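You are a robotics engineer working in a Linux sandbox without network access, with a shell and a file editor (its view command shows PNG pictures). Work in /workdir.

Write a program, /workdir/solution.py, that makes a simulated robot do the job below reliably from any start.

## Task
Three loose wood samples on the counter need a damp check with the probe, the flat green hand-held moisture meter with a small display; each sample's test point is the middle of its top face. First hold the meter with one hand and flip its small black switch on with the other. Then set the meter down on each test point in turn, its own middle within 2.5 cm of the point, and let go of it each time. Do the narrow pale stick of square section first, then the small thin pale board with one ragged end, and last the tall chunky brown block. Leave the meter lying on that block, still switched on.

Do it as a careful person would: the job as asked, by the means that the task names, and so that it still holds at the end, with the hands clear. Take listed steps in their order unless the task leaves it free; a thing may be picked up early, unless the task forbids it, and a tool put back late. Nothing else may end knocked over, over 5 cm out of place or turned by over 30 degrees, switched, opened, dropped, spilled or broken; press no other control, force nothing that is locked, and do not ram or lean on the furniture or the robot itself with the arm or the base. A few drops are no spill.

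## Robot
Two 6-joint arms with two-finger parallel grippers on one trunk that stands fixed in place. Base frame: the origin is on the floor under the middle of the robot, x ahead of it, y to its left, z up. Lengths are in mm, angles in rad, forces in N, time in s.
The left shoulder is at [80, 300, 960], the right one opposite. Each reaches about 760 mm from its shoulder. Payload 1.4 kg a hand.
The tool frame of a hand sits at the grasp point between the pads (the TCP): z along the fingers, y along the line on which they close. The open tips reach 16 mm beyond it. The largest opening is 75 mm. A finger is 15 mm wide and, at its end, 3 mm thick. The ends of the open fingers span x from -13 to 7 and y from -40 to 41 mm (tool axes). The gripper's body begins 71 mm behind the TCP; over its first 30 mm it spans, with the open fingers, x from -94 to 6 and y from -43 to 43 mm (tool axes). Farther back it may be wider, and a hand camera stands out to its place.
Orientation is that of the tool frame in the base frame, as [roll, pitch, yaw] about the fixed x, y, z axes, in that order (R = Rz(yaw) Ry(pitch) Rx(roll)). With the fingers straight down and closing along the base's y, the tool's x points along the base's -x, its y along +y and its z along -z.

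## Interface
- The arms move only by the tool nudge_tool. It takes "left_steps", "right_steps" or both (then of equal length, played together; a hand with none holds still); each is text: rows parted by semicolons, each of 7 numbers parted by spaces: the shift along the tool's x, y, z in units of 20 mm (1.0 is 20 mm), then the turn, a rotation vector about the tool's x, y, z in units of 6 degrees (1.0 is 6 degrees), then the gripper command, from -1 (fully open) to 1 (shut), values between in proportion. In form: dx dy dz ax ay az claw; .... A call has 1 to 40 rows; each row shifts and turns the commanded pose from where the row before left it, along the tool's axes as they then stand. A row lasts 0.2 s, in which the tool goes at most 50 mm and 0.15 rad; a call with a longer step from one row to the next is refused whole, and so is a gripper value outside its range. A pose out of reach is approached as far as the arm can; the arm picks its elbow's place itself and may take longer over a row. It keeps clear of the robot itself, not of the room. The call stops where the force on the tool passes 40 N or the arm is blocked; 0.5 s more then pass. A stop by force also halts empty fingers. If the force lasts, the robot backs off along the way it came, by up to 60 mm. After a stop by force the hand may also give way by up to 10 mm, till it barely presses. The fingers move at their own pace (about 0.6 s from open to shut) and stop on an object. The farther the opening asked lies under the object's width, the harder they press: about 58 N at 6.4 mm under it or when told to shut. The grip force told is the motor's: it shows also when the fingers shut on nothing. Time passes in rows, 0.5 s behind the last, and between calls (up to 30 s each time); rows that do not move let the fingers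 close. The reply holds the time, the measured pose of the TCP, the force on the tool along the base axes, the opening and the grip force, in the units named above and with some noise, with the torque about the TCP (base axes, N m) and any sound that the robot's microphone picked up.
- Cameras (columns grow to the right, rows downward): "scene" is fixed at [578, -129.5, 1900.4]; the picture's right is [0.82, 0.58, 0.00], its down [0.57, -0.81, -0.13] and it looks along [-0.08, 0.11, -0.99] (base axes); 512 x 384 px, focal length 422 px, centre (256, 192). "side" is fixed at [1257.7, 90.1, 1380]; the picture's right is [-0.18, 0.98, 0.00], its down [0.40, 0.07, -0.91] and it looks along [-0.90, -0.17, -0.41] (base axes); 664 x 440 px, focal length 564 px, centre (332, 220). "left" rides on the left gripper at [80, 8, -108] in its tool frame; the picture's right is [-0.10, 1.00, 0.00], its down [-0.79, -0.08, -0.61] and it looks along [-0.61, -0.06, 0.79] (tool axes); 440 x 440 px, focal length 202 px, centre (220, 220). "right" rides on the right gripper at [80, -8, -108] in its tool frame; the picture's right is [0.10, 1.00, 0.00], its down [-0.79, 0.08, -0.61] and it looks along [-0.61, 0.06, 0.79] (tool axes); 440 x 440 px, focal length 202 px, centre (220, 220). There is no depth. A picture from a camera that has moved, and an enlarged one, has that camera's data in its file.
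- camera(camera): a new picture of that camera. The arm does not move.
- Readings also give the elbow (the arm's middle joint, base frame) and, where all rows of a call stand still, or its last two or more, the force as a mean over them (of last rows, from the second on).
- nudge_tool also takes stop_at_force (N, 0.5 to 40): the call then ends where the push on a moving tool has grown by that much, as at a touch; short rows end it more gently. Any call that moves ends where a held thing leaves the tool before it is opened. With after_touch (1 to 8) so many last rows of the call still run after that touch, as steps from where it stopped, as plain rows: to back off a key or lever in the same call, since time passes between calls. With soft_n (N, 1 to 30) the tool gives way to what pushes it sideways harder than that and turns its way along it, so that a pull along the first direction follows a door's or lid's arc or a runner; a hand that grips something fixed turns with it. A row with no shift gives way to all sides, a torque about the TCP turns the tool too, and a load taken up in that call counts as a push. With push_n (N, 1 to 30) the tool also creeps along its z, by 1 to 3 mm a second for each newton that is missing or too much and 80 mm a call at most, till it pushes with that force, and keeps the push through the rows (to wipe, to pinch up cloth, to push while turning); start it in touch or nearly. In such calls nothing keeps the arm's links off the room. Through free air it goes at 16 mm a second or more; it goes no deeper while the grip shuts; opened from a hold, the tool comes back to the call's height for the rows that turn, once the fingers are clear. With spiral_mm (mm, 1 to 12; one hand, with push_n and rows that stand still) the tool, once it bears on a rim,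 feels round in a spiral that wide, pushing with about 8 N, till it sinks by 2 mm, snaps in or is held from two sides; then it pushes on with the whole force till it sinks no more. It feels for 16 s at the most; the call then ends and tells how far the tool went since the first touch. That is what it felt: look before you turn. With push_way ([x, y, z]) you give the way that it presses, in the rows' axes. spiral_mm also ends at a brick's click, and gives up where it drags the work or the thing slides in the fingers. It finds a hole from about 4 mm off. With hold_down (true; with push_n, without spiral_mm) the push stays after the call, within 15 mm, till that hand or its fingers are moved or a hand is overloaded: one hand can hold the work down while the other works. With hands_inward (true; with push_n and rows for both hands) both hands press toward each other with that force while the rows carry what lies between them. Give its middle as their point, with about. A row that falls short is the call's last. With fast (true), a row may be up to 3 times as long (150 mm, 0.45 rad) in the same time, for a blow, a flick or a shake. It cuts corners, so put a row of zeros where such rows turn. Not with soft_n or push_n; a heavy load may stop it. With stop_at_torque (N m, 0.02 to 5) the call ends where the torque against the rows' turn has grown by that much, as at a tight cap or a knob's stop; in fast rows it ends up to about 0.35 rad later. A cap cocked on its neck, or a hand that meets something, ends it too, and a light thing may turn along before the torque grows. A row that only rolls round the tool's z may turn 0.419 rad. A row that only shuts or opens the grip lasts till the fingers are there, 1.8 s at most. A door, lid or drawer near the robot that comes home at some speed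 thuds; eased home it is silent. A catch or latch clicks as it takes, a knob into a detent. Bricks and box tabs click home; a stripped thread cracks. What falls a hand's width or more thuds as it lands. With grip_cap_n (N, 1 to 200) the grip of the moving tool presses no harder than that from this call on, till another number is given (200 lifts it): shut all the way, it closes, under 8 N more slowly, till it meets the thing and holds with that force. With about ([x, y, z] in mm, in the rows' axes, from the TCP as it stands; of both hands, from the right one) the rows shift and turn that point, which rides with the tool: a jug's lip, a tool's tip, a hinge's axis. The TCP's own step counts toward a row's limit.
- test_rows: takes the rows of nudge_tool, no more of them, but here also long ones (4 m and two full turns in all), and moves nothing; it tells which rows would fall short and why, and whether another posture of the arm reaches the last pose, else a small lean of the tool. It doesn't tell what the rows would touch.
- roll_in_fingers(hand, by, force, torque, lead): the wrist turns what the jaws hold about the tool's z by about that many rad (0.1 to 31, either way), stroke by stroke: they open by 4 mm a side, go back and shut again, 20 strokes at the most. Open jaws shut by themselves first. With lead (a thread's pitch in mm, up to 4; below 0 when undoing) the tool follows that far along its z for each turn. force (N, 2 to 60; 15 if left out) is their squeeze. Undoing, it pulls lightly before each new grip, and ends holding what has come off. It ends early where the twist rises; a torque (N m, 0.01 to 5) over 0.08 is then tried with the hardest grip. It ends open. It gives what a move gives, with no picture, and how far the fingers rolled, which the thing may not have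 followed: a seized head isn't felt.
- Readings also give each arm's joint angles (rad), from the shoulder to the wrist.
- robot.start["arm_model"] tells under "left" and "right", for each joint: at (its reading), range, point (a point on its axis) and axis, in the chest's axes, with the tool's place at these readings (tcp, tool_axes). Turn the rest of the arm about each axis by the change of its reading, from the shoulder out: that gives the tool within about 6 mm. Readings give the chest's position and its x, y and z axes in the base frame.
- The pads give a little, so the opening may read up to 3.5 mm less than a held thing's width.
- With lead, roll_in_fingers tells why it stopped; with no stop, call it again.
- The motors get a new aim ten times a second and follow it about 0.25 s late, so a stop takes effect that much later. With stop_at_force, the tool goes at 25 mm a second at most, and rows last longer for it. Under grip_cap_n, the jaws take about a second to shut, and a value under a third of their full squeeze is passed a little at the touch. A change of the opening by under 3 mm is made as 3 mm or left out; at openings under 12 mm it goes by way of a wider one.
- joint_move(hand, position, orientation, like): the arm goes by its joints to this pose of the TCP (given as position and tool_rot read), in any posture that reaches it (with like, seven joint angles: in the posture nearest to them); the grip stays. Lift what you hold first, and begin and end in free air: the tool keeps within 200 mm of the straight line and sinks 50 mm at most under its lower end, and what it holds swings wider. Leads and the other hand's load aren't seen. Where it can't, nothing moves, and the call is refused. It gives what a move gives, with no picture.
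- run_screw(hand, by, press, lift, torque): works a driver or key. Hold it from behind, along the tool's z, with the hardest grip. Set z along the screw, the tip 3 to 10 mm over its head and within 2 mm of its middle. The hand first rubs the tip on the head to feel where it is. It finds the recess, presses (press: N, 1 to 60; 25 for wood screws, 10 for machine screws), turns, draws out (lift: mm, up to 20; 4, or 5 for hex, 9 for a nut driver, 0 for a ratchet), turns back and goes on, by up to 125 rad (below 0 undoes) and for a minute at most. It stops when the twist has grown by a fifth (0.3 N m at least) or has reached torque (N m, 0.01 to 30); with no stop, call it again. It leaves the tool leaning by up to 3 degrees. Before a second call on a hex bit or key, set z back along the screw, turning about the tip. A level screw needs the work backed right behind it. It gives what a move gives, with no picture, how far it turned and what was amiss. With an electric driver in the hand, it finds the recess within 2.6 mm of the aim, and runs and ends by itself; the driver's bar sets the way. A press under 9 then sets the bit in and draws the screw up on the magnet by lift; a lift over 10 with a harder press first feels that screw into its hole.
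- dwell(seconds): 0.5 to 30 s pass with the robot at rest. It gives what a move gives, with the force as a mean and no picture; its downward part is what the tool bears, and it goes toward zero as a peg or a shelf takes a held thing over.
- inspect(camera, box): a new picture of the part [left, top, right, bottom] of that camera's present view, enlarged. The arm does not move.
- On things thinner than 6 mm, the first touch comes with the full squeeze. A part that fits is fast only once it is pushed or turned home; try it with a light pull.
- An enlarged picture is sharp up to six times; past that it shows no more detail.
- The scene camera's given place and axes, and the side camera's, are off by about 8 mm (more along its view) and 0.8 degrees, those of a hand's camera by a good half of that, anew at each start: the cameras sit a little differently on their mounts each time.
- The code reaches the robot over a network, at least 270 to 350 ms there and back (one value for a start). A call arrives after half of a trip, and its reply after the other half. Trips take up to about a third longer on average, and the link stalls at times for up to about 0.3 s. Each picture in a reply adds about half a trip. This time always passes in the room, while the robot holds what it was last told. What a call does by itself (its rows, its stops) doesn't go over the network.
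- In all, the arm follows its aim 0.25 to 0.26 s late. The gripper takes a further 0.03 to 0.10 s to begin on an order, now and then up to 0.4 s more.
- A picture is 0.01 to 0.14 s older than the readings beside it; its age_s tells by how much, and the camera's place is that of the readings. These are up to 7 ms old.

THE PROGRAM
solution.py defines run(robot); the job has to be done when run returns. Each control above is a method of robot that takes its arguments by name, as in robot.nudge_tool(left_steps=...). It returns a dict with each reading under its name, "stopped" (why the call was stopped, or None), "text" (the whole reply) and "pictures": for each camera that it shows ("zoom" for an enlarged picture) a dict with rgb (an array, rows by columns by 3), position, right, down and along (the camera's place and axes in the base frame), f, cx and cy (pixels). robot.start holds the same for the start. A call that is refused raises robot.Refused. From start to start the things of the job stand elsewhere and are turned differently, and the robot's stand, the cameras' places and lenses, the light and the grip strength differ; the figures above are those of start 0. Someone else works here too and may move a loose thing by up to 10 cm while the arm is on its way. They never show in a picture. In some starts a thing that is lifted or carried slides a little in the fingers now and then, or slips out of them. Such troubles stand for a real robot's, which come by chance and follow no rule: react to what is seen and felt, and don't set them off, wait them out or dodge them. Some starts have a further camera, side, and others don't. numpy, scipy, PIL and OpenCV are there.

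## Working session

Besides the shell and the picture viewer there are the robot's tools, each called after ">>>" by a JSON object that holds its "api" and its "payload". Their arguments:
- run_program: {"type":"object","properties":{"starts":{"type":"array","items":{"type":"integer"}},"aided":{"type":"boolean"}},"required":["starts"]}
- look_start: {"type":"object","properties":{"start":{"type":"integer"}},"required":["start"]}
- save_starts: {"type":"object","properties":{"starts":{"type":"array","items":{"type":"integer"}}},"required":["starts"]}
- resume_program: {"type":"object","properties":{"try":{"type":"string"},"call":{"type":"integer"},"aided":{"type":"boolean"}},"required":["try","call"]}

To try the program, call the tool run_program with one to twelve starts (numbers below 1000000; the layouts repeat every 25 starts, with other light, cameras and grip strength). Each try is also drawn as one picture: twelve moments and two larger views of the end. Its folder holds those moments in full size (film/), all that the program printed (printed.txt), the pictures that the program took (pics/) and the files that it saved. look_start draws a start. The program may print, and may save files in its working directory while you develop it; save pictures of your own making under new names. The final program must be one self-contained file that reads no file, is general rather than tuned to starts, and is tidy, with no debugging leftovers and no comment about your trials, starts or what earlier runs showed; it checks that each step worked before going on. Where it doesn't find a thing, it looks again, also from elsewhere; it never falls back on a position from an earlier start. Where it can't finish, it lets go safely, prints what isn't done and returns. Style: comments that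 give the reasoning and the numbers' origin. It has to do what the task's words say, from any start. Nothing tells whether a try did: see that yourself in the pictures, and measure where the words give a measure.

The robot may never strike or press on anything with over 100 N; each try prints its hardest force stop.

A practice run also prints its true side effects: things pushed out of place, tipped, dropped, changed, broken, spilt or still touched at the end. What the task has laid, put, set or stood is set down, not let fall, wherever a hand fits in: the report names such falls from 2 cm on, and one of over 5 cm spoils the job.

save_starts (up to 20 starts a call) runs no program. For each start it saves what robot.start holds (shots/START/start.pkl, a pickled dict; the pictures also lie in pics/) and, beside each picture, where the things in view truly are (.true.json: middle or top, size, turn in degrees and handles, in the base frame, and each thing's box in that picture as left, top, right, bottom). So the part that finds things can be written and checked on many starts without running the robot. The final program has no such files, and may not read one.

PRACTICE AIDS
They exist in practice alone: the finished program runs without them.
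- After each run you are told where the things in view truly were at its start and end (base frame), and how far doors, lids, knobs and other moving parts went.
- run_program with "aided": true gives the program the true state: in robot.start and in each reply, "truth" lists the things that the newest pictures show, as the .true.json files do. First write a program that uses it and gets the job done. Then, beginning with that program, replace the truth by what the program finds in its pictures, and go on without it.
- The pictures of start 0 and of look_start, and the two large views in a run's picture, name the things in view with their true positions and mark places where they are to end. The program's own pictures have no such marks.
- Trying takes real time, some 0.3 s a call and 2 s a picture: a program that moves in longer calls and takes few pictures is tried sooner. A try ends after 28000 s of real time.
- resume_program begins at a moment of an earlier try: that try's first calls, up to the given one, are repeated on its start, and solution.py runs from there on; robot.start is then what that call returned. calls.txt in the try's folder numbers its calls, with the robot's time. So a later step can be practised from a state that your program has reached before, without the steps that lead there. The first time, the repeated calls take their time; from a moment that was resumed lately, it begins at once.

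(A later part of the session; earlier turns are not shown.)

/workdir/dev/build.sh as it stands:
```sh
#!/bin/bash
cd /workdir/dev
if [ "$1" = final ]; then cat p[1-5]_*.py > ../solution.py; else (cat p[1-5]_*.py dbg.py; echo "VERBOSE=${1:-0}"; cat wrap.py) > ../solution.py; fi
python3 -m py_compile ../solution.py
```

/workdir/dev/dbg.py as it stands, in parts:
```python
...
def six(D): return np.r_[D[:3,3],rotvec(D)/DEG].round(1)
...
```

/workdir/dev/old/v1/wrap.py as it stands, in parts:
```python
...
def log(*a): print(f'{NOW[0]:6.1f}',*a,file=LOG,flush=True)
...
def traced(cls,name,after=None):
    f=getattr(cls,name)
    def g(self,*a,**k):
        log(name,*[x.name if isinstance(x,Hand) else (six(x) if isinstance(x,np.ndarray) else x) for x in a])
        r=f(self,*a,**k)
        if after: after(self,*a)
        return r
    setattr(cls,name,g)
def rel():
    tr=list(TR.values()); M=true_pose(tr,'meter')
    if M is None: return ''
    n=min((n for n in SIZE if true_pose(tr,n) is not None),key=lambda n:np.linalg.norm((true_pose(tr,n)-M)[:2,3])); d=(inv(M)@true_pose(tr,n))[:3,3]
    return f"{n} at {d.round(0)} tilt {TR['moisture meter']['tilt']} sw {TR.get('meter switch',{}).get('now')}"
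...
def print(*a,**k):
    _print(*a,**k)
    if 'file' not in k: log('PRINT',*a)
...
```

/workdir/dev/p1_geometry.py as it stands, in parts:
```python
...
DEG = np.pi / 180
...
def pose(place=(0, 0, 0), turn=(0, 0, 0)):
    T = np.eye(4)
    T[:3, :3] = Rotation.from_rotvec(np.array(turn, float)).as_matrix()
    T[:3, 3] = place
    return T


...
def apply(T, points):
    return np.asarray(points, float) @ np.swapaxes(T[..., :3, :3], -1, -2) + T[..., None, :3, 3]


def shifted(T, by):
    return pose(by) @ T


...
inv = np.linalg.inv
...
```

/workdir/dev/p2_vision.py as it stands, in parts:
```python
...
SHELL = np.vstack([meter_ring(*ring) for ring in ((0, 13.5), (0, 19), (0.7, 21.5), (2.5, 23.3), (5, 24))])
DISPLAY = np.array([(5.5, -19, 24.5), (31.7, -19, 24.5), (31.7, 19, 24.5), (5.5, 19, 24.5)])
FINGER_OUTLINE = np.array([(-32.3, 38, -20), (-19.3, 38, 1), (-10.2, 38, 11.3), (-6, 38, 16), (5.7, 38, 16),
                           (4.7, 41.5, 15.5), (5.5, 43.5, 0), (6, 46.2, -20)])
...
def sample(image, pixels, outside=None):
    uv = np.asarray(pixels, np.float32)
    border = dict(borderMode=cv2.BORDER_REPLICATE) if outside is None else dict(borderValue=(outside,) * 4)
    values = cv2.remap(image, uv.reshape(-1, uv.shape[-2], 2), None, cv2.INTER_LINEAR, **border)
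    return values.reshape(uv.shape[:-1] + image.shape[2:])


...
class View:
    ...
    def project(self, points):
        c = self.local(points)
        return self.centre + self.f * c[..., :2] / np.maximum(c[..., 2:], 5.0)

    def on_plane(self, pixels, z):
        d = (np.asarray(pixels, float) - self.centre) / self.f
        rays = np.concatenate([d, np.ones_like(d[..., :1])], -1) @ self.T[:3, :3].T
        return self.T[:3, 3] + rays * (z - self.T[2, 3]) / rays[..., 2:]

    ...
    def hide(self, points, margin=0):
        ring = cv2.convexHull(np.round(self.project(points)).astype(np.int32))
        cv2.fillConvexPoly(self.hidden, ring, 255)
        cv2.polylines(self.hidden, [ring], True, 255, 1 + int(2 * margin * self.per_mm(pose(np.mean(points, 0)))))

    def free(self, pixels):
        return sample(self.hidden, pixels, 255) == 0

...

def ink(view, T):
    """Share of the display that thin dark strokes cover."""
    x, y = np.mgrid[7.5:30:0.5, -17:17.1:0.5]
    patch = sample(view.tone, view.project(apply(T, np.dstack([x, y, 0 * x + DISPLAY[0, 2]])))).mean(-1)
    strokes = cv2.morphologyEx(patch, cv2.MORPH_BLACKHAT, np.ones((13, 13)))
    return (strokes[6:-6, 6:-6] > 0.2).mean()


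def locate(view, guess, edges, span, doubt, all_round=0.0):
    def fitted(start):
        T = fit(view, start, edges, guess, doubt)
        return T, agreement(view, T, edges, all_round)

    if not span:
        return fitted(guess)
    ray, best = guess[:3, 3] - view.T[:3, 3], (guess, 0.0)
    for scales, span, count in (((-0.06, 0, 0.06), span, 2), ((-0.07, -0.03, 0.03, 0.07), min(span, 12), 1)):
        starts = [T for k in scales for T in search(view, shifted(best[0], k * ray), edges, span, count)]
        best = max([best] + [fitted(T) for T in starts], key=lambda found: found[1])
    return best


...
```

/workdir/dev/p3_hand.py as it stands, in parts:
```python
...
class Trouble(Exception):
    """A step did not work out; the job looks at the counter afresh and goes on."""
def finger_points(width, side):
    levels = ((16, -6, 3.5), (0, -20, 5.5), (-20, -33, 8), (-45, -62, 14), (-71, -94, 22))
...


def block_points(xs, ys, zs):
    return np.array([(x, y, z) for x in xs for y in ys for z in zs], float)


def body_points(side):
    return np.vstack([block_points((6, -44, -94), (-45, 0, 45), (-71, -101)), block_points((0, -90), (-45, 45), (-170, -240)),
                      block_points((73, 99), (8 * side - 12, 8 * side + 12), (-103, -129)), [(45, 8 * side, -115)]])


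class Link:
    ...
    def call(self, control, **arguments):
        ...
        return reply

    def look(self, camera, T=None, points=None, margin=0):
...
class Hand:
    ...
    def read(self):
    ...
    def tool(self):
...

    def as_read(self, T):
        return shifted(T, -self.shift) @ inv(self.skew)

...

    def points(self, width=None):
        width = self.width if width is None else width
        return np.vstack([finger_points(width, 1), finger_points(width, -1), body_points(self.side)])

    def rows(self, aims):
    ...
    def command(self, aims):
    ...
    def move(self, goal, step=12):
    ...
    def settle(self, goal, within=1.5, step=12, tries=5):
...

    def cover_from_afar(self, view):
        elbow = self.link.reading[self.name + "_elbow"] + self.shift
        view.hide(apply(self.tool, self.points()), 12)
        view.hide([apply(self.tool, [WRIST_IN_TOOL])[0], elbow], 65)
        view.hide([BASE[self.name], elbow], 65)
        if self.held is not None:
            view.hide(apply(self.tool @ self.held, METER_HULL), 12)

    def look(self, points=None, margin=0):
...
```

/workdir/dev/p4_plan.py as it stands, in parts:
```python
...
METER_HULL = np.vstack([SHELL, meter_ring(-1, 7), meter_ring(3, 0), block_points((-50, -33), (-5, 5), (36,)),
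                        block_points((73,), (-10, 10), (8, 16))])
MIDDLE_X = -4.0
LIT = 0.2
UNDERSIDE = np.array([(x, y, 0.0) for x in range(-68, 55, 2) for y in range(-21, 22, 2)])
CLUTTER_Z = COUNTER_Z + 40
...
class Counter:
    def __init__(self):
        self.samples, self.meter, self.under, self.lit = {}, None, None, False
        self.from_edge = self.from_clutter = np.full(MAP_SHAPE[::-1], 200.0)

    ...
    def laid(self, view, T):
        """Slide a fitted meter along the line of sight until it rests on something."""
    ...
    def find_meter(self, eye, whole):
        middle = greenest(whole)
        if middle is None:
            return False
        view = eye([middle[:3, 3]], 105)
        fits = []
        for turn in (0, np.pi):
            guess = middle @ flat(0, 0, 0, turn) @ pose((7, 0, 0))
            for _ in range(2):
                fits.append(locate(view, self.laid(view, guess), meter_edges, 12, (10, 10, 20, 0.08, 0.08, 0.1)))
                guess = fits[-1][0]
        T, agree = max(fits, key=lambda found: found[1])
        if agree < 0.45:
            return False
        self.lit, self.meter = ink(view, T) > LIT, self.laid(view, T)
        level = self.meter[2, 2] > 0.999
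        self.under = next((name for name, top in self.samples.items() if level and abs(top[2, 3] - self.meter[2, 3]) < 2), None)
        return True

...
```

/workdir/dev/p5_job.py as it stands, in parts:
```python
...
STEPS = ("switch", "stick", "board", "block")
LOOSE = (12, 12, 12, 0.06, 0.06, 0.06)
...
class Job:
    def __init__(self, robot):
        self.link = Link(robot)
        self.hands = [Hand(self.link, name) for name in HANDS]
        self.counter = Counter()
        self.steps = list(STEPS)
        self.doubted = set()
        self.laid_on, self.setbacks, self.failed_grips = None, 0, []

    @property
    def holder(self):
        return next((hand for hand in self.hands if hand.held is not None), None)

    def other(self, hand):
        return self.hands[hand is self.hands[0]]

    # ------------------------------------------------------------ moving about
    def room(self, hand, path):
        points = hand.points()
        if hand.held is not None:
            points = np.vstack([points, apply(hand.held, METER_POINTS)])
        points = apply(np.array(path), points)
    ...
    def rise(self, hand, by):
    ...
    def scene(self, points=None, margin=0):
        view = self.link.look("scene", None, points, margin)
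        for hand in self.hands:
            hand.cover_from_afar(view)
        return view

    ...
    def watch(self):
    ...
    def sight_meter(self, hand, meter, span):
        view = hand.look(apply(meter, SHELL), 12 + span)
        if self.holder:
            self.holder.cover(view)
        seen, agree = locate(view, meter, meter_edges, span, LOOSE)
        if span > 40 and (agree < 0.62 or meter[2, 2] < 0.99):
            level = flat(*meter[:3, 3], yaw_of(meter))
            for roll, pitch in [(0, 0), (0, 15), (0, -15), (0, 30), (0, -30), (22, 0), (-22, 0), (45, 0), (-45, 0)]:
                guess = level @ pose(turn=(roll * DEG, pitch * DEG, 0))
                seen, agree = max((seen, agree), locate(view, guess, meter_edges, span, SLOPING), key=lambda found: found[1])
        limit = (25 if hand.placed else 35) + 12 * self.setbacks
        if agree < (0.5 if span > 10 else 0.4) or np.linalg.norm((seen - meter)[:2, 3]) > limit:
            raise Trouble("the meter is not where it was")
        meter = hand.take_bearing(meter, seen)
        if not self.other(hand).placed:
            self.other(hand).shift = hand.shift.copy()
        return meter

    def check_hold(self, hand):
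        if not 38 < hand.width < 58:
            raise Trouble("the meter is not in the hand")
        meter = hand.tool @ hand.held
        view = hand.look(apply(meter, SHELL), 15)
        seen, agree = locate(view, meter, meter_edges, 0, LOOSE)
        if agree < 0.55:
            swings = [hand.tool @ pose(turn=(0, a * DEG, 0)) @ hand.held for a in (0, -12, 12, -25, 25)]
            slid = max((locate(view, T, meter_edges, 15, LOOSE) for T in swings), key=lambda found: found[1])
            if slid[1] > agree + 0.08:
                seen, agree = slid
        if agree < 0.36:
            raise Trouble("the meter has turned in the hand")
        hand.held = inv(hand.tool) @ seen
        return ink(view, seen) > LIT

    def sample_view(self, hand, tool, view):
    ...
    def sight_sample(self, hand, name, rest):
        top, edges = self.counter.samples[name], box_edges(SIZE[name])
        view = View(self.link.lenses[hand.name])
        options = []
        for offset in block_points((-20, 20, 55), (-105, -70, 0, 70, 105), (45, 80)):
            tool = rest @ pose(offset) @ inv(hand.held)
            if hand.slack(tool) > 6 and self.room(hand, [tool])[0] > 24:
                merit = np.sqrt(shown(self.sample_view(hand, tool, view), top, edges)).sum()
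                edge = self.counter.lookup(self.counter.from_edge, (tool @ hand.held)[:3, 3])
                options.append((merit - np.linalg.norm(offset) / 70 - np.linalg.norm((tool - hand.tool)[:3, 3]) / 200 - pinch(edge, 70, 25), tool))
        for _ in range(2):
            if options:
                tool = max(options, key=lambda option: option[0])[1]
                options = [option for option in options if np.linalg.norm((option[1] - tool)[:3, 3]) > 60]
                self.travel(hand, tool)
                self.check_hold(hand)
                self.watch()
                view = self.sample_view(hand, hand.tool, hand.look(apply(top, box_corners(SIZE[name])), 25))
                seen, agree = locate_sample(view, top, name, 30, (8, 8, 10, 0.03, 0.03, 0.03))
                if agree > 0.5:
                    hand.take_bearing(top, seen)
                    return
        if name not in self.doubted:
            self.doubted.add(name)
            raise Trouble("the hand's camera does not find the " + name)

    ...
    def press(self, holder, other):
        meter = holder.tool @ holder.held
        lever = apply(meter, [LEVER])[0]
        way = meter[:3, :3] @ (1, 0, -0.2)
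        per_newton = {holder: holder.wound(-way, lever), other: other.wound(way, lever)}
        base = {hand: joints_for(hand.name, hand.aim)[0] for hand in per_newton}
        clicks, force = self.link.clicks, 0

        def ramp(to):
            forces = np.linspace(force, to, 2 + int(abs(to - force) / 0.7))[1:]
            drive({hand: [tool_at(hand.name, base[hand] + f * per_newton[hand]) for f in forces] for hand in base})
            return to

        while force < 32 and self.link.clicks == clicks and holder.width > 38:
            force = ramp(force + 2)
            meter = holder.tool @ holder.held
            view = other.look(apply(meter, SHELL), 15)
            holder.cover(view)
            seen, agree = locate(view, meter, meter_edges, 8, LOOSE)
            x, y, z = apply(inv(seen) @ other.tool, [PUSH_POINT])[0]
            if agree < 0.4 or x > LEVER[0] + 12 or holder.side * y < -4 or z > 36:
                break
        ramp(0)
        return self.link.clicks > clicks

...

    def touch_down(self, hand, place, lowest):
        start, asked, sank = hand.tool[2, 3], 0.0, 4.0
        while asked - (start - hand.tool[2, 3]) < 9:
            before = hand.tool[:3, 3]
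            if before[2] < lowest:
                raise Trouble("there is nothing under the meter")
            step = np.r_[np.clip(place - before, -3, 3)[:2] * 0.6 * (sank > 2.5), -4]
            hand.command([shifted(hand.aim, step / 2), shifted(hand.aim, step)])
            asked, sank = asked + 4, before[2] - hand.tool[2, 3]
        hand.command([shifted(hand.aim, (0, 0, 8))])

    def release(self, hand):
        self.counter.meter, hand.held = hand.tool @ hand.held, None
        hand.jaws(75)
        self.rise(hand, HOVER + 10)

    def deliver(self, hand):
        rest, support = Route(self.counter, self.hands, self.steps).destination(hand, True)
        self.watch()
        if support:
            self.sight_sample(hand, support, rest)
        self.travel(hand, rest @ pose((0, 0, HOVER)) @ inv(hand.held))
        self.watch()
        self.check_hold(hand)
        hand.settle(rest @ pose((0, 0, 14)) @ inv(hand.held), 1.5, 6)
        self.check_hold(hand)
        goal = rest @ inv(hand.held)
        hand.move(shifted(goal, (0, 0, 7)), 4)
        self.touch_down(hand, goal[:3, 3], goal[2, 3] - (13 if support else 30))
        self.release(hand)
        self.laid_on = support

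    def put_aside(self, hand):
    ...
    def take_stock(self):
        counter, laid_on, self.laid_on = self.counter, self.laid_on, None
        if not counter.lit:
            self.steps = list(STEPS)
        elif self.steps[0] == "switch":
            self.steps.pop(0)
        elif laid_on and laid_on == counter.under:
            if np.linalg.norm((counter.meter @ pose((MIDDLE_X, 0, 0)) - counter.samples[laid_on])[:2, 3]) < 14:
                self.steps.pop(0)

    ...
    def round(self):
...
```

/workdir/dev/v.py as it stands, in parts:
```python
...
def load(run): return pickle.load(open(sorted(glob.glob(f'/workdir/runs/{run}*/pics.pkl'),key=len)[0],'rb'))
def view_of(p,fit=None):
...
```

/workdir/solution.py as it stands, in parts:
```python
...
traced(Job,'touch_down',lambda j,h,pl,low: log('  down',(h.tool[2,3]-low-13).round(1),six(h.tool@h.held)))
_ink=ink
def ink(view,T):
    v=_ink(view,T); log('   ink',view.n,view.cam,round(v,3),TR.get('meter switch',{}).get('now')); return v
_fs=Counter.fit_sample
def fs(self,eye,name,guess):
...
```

```bash
cd /workdir/dev; python3 - <<'E'
def sub(f,*pairs):
    s=open(f).read()
    for a,b in pairs:
        assert s.count(a)==1,(f,a,s.count(a))
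        s=s.replace(a,b)
    open(f,'w').write(s)
s=open('p2_vision.py').read()
old=s[s.index("def ink("):s.index("def locate(")]
sub('p2_vision.py',(old,'''def shows_digits(view, T):
    """Whether thin dark strokes cover a good part of the display."""
    x, y = np.mgrid[7.5:30:0.5, -17:17.1:0.5]
    px = view.project(apply(T, np.dstack([x, y, 0 * x + DISPLAY[0, 2]])))
    strokes = cv2.morphologyEx(sample(view.tone, px).mean(-1), cv2.MORPH_BLACKHAT, np.ones((13, 13)))
    return view.free(px).mean() > 0.9 and (strokes[6:-6, 6:-6] > 0.2).mean() > 0.2


def lever_lean(view, T):
    """How much darker it is where only a lever at "on" would stand than where only one at "off" would."""
    masks = []
    for lean in (-25 * DEG, 25 * DEG):
        corners = view.project(apply(T @ pose(LEVER_PIVOT, (0, lean, 0)), LEVER_SHAPE))
        if not view.free(corners).all():
            return 0.0
        masks.append(cv2.fillConvexPoly(np.zeros_like(view.hidden), cv2.convexHull(np.round(corners).astype(np.int32)), 1) > 0)
    off, on = masks
    places = off & ~on, on & ~off
    return view.tone[places[0]].mean() - view.tone[places[1]].mean() if all(p.any() for p in places) else 0.0


'''),
("FINGER_OUTLINE = np","LEVER_PIVOT, LEVER_SHAPE = (-42, 0, 23), block_points((-3, 3), (-4, 4), (1, 14))\nFINGER_OUTLINE = np"))
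sub('p3_hand.py',('''def block_points(xs, ys, zs):
    return np.array([(x, y, z) for x in xs for y in ys for z in zs], float)


def body_points(side):
    return np.vstack([block_points((6, -44, -94), (-45, 0, 45), (-71, -101)), block_points((0, -90), (-45, 45), (-170, -240)),
                      block_points((73, 99), (8 * side - 12, 8 * side + 12), (-103, -129)), [(45, 8 * side, -115)]])
''','''BODY_POINTS = np.vstack([block_points((6, -44, -94), (-45, 0, 45), (-71, -101)), block_points((0, -90), (-45, 45), (-170, -240))])


def camera_points(side):
    return np.vstack([block_points((73, 99), (8 * side - 12, 8 * side + 12), (-103, -129)), [(45, 8 * side, -115)]])
'''),
('''    def points(self, width=None):
        width = self.width if width is None else width
        return np.vstack([finger_points(width, 1), finger_points(width, -1), body_points(self.side)])
''','''    def points(self, width=None):
        width = self.width if width is None else width
        return np.vstack([finger_points(width, 1), finger_points(width, -1), BODY_POINTS, camera_points(self.side)])
'''),
('''    def cover_from_afar(self, view):
        elbow = self.link.reading[self.name + "_elbow"] + self.shift
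        view.hide(apply(self.tool, self.points()), 12)
''','''    def cover_from_afar(self, view, margin):
        elbow = self.link.reading[self.name + "_elbow"] + self.shift
        for part in (finger_points(self.width, 1), finger_points(self.width, -1), BODY_POINTS,
                     np.vstack([camera_points(self.side), [(0, 0, -115)]])):
            view.hide(apply(self.tool, part), margin)
'''),
('''        if self.held is not None:
            view.hide(apply(self.tool @ self.held, METER_HULL), 12)
''',''))
sub('p1_geometry.py',("def shifted(",'''def block_points(xs, ys, zs):
    return np.array([(x, y, z) for x in xs for y in ys for z in zs], float)


def shifted('''))
sub('p4_plan.py',("LIT = 0.2\n",""),
("{}, None, None, False","{}, None, None, None"),
("        self.lit, self.meter = ink(view, T) > LIT, self.laid(view, T)\n",
'''        lean = lever_lean(view, T) if agree > 0.8 else 0
        self.lit = True if lean > 0.3 or shows_digits(view, T) else False if lean < -0.15 else None
        self.meter = self.laid(view, T)
'''))
s=open('p5_job.py').read()
old=s[s.index("    def touch_down("):s.index("    def release(")]
sub('p5_job.py',('''            hand.cover_from_afar(view)
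''','''            hand.cover_from_afar(view, 12)
        if self.holder:
            view.hide(apply(self.holder.tool @ self.holder.held, METER_HULL), 12)
'''),
('''        seen, agree = locate(view, meter, meter_edges, span, LOOSE)
        if span > 40''','''        seen, agree = locate(view, meter, meter_edges, span if span > 10 else 0, LOOSE)
        if span <= 10 and agree < 0.55:
            seen, agree = locate(view, meter, meter_edges, span, LOOSE)
        if span > 40'''),
('''        if not 38 < hand.width < 58:
            raise Trouble("the meter is not in the hand")
        meter = hand.tool @ hand.held
        view = hand.look(apply(meter, SHELL), 15)
        seen, agree = locate(view, meter, meter_edges, 0, LOOSE)
        if agree < 0.55:
''','''        meter = hand.tool @ hand.held
        view = hand.look(apply(meter, SHELL), 15)
        seen, agree = locate(view, meter, meter_edges, 0, LOOSE)
        if agree < 0.55:
            self.link.call("dwell", seconds=0.7)
        if not 38 < hand.width < 58:
            raise Trouble("the meter is not in the hand")
        if agree < 0.55:
'''),
("        return ink(view, seen) > LIT\n",'''        return shows_digits(view, seen)

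    def sight_from_above(self, hand):
        meter = hand.tool @ hand.held
        view = self.link.look("scene", None, apply(meter, SHELL), 35)
        for each in self.hands:
            each.cover_from_afar(view, 5)
        seen, agree = locate(view, meter, meter_edges, 16, (10, 10, 10, 0.03, 0.03, 0.03), all_round=0.6)
        if agree > 0.35:
            believed, seen = (apply(T, [(0, 0, 22)])[0] for T in (meter, seen))
            hand.shift = hand.shift + view.on_plane(view.project(seen), believed[2]) - believed
'''),
("        while force < 32 and self.link.clicks == clicks and holder.width > 38:\n",
 "        while force < 30 and self.link.clicks == clicks and holder.width > 38 and max(hand.lead for hand in base) < 130:\n"),
(old,'''    def lower(self, hand, place, floor):
        start, asked, sank = hand.tool[2, 3], 0.0, 4.0
        while hand.tool[2, 3] > floor:
            before = hand.tool[:3, 3]
            step = np.r_[np.clip(place - before, -3, 3)[:2] * 0.6 * (sank > 2.5), -4]
            hand.command([shifted(hand.aim, step / 2), shifted(hand.aim, step)])
            asked, sank = asked + 4, before[2] - hand.tool[2, 3]
            if asked - (start - hand.tool[2, 3]) >= 9:
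                hand.command([shifted(hand.aim, (0, 0, 8))])
                return True
        return False

    def touch_down(self, hand, place, floor):
        if not self.lower(hand, place, floor):
            raise Trouble("there is nothing under the meter")

'''),
('''        self.watch()
        self.check_hold(hand)
        hand.settle(rest @ pose((0, 0, 14)) @ inv(hand.held), 1.5, 6)
        self.check_hold(hand)
''','''        self.watch()
        self.check_hold(hand)
        self.sight_from_above(hand)
        hand.settle(rest @ pose((0, 0, 14)) @ inv(hand.held), 1.5, 6)
        self.check_hold(hand)
        self.sight_from_above(hand)
'''),
('''        self.release(hand)
        self.laid_on = support
''','''        if support and np.linalg.norm((hand.tool - goal)[:2, 3]) > 4.5:
            goal[2, 3] = hand.tool[2, 3]
            self.rise(hand, 16)
            hand.settle(shifted(goal, (0, 0, 16)), 1.5, 6, 3)
            hand.move(shifted(goal, (0, 0, 8)), 4)
            self.lower(hand, goal[:3, 3], goal[2, 3] + 1.5)
        self.release(hand)
        self.laid_on = support
'''),
('''        if not counter.lit:
            self.steps = list(STEPS)
        elif self.steps[0] == "switch":
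            self.steps.pop(0)
''','''        if counter.lit is False:
            self.steps = list(STEPS)
        elif counter.lit and self.steps[0] == "switch":
            self.steps.pop(0)
'''))
sub('p3_hand.py',('''    def as_read(self''','''    @property
    def lead(self):
        return np.linalg.norm((self.aim - self.read())[:3, 3])

    def as_read(self'''))
s=open('wrap.py').read()
old=s[s.index("_ink=ink"):s.index("_fs=Counter")]
sub('wrap.py',(old,'''_sd=shows_digits
def shows_digits(view,T):
    v=_sd(view,T); log('   ink',view.n,view.cam,v,round(float(lever_lean(view,T)),2),TR.get('meter switch',{}).get('now')); return v
traced(Job,'release',None)
_rel=Job.release
def release(self,hand): log('  letgo',six(hand.tool@hand.held),rel()); _rel(self,hand)
Job.release=release
'''))
sub('mock.py',("lib.ink=lambda v,T: .5*w.on","lib.shows_digits=lambda v,T: w.on and not w.ch(.2)\nlib.lever_lean=lambda v,T: w.on-.5"),("    def camera(s","    def dwell(s,seconds): return s.reply()\n    def camera(s"),("return T,.8\n","return T,.85\n"))
E
export OMP_NUM_THREADS=1; python3 mock.py 0 4 1 14 | cut -c1-200; python3 - <<'E'
from v import *
R={}
for d in sorted(glob.glob('/workdir/runs/01[24]_start*')):
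    P=pickle.load(open(d+'/pics.pkl','rb'))
    for i,p in enumerate(P[:330]):
        fs=[f for f in p['fits'] if f['kind']=='meter']; sw=p['truth'].get('meter switch',{}).get('now')
        if fs and p['cam']=='scene':
            f=max(fs,key=lambda f:f['agree']); v=view_of(p,f)
            R.setdefault(sw>25,[]).append((round(float(lever_lean(v,f['T'])),2),round(float(f['agree']),2),bool(shows_digits(v,f['T']))))
for k,v in R.items(): print(k,sorted(v)[:4],sorted(v)[-4:],sum(x[2] for x in v),len(v))
E
```

```text
0 119 5s counter on SLIP [the arm was st] [the stick is n] stick board block [Done: the mete]
1 128 6s [the switch did] on counter stick [the block is n] board block [Done: the mete]
2 92 6s [the meter is n] on moved stick [the stick is n] stick board block [Done: the mete]
3 124 9s counter SLIP [the arm was st] on SLIP [the arm was st] stick moved block [the block is n] moved stick board block [Done: the mete]
False [(-0.8, 0.95, False), (-0.75, 0.94, False), (-0.75, 0.94, False), (-0.74, 0.65, False)] [(-0.24, 0.78, False), (-0.23, 0.78, False), (-0.23, 0.95, False), (-0.21, 0.83, False)] 0 25
True [(-0.57, 0.72, True), (0.51, 0.95, True), (0.52, 0.9, True), (0.56, 0.95, True)] [(0.92, 0.78, True), (0.92, 0.94, True), (0.94, 0.86, True), (1.01, 0.85, True)] 41 48
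```

```bash
cd /workdir/dev
cat > rep.sh <<'E'
#!/bin/bash
# brief report of a batch: rep.sh 013
for d in /workdir/runs/$1_start*; do L=$d/log.txt
echo "== $(basename $d) fetches $(grep -c ' fetch' $L) press $(grep -c ' press' $L) F $(grep FORCE $L | tail -1 | sed 's/.*FORCE//; s/  */ /g') minfit $(grep -E 'fit [0-9]+ (left|right) (stick|board|block)' $L | awk '{printf "%s ",$6}' | cut -c1-40)"
grep -E "slope \[.*[1-9].*\] lit|Error|lit None" $L | cut -c1-130 | head -3
done
E
./build.sh 0
```

```text
(no output)
```

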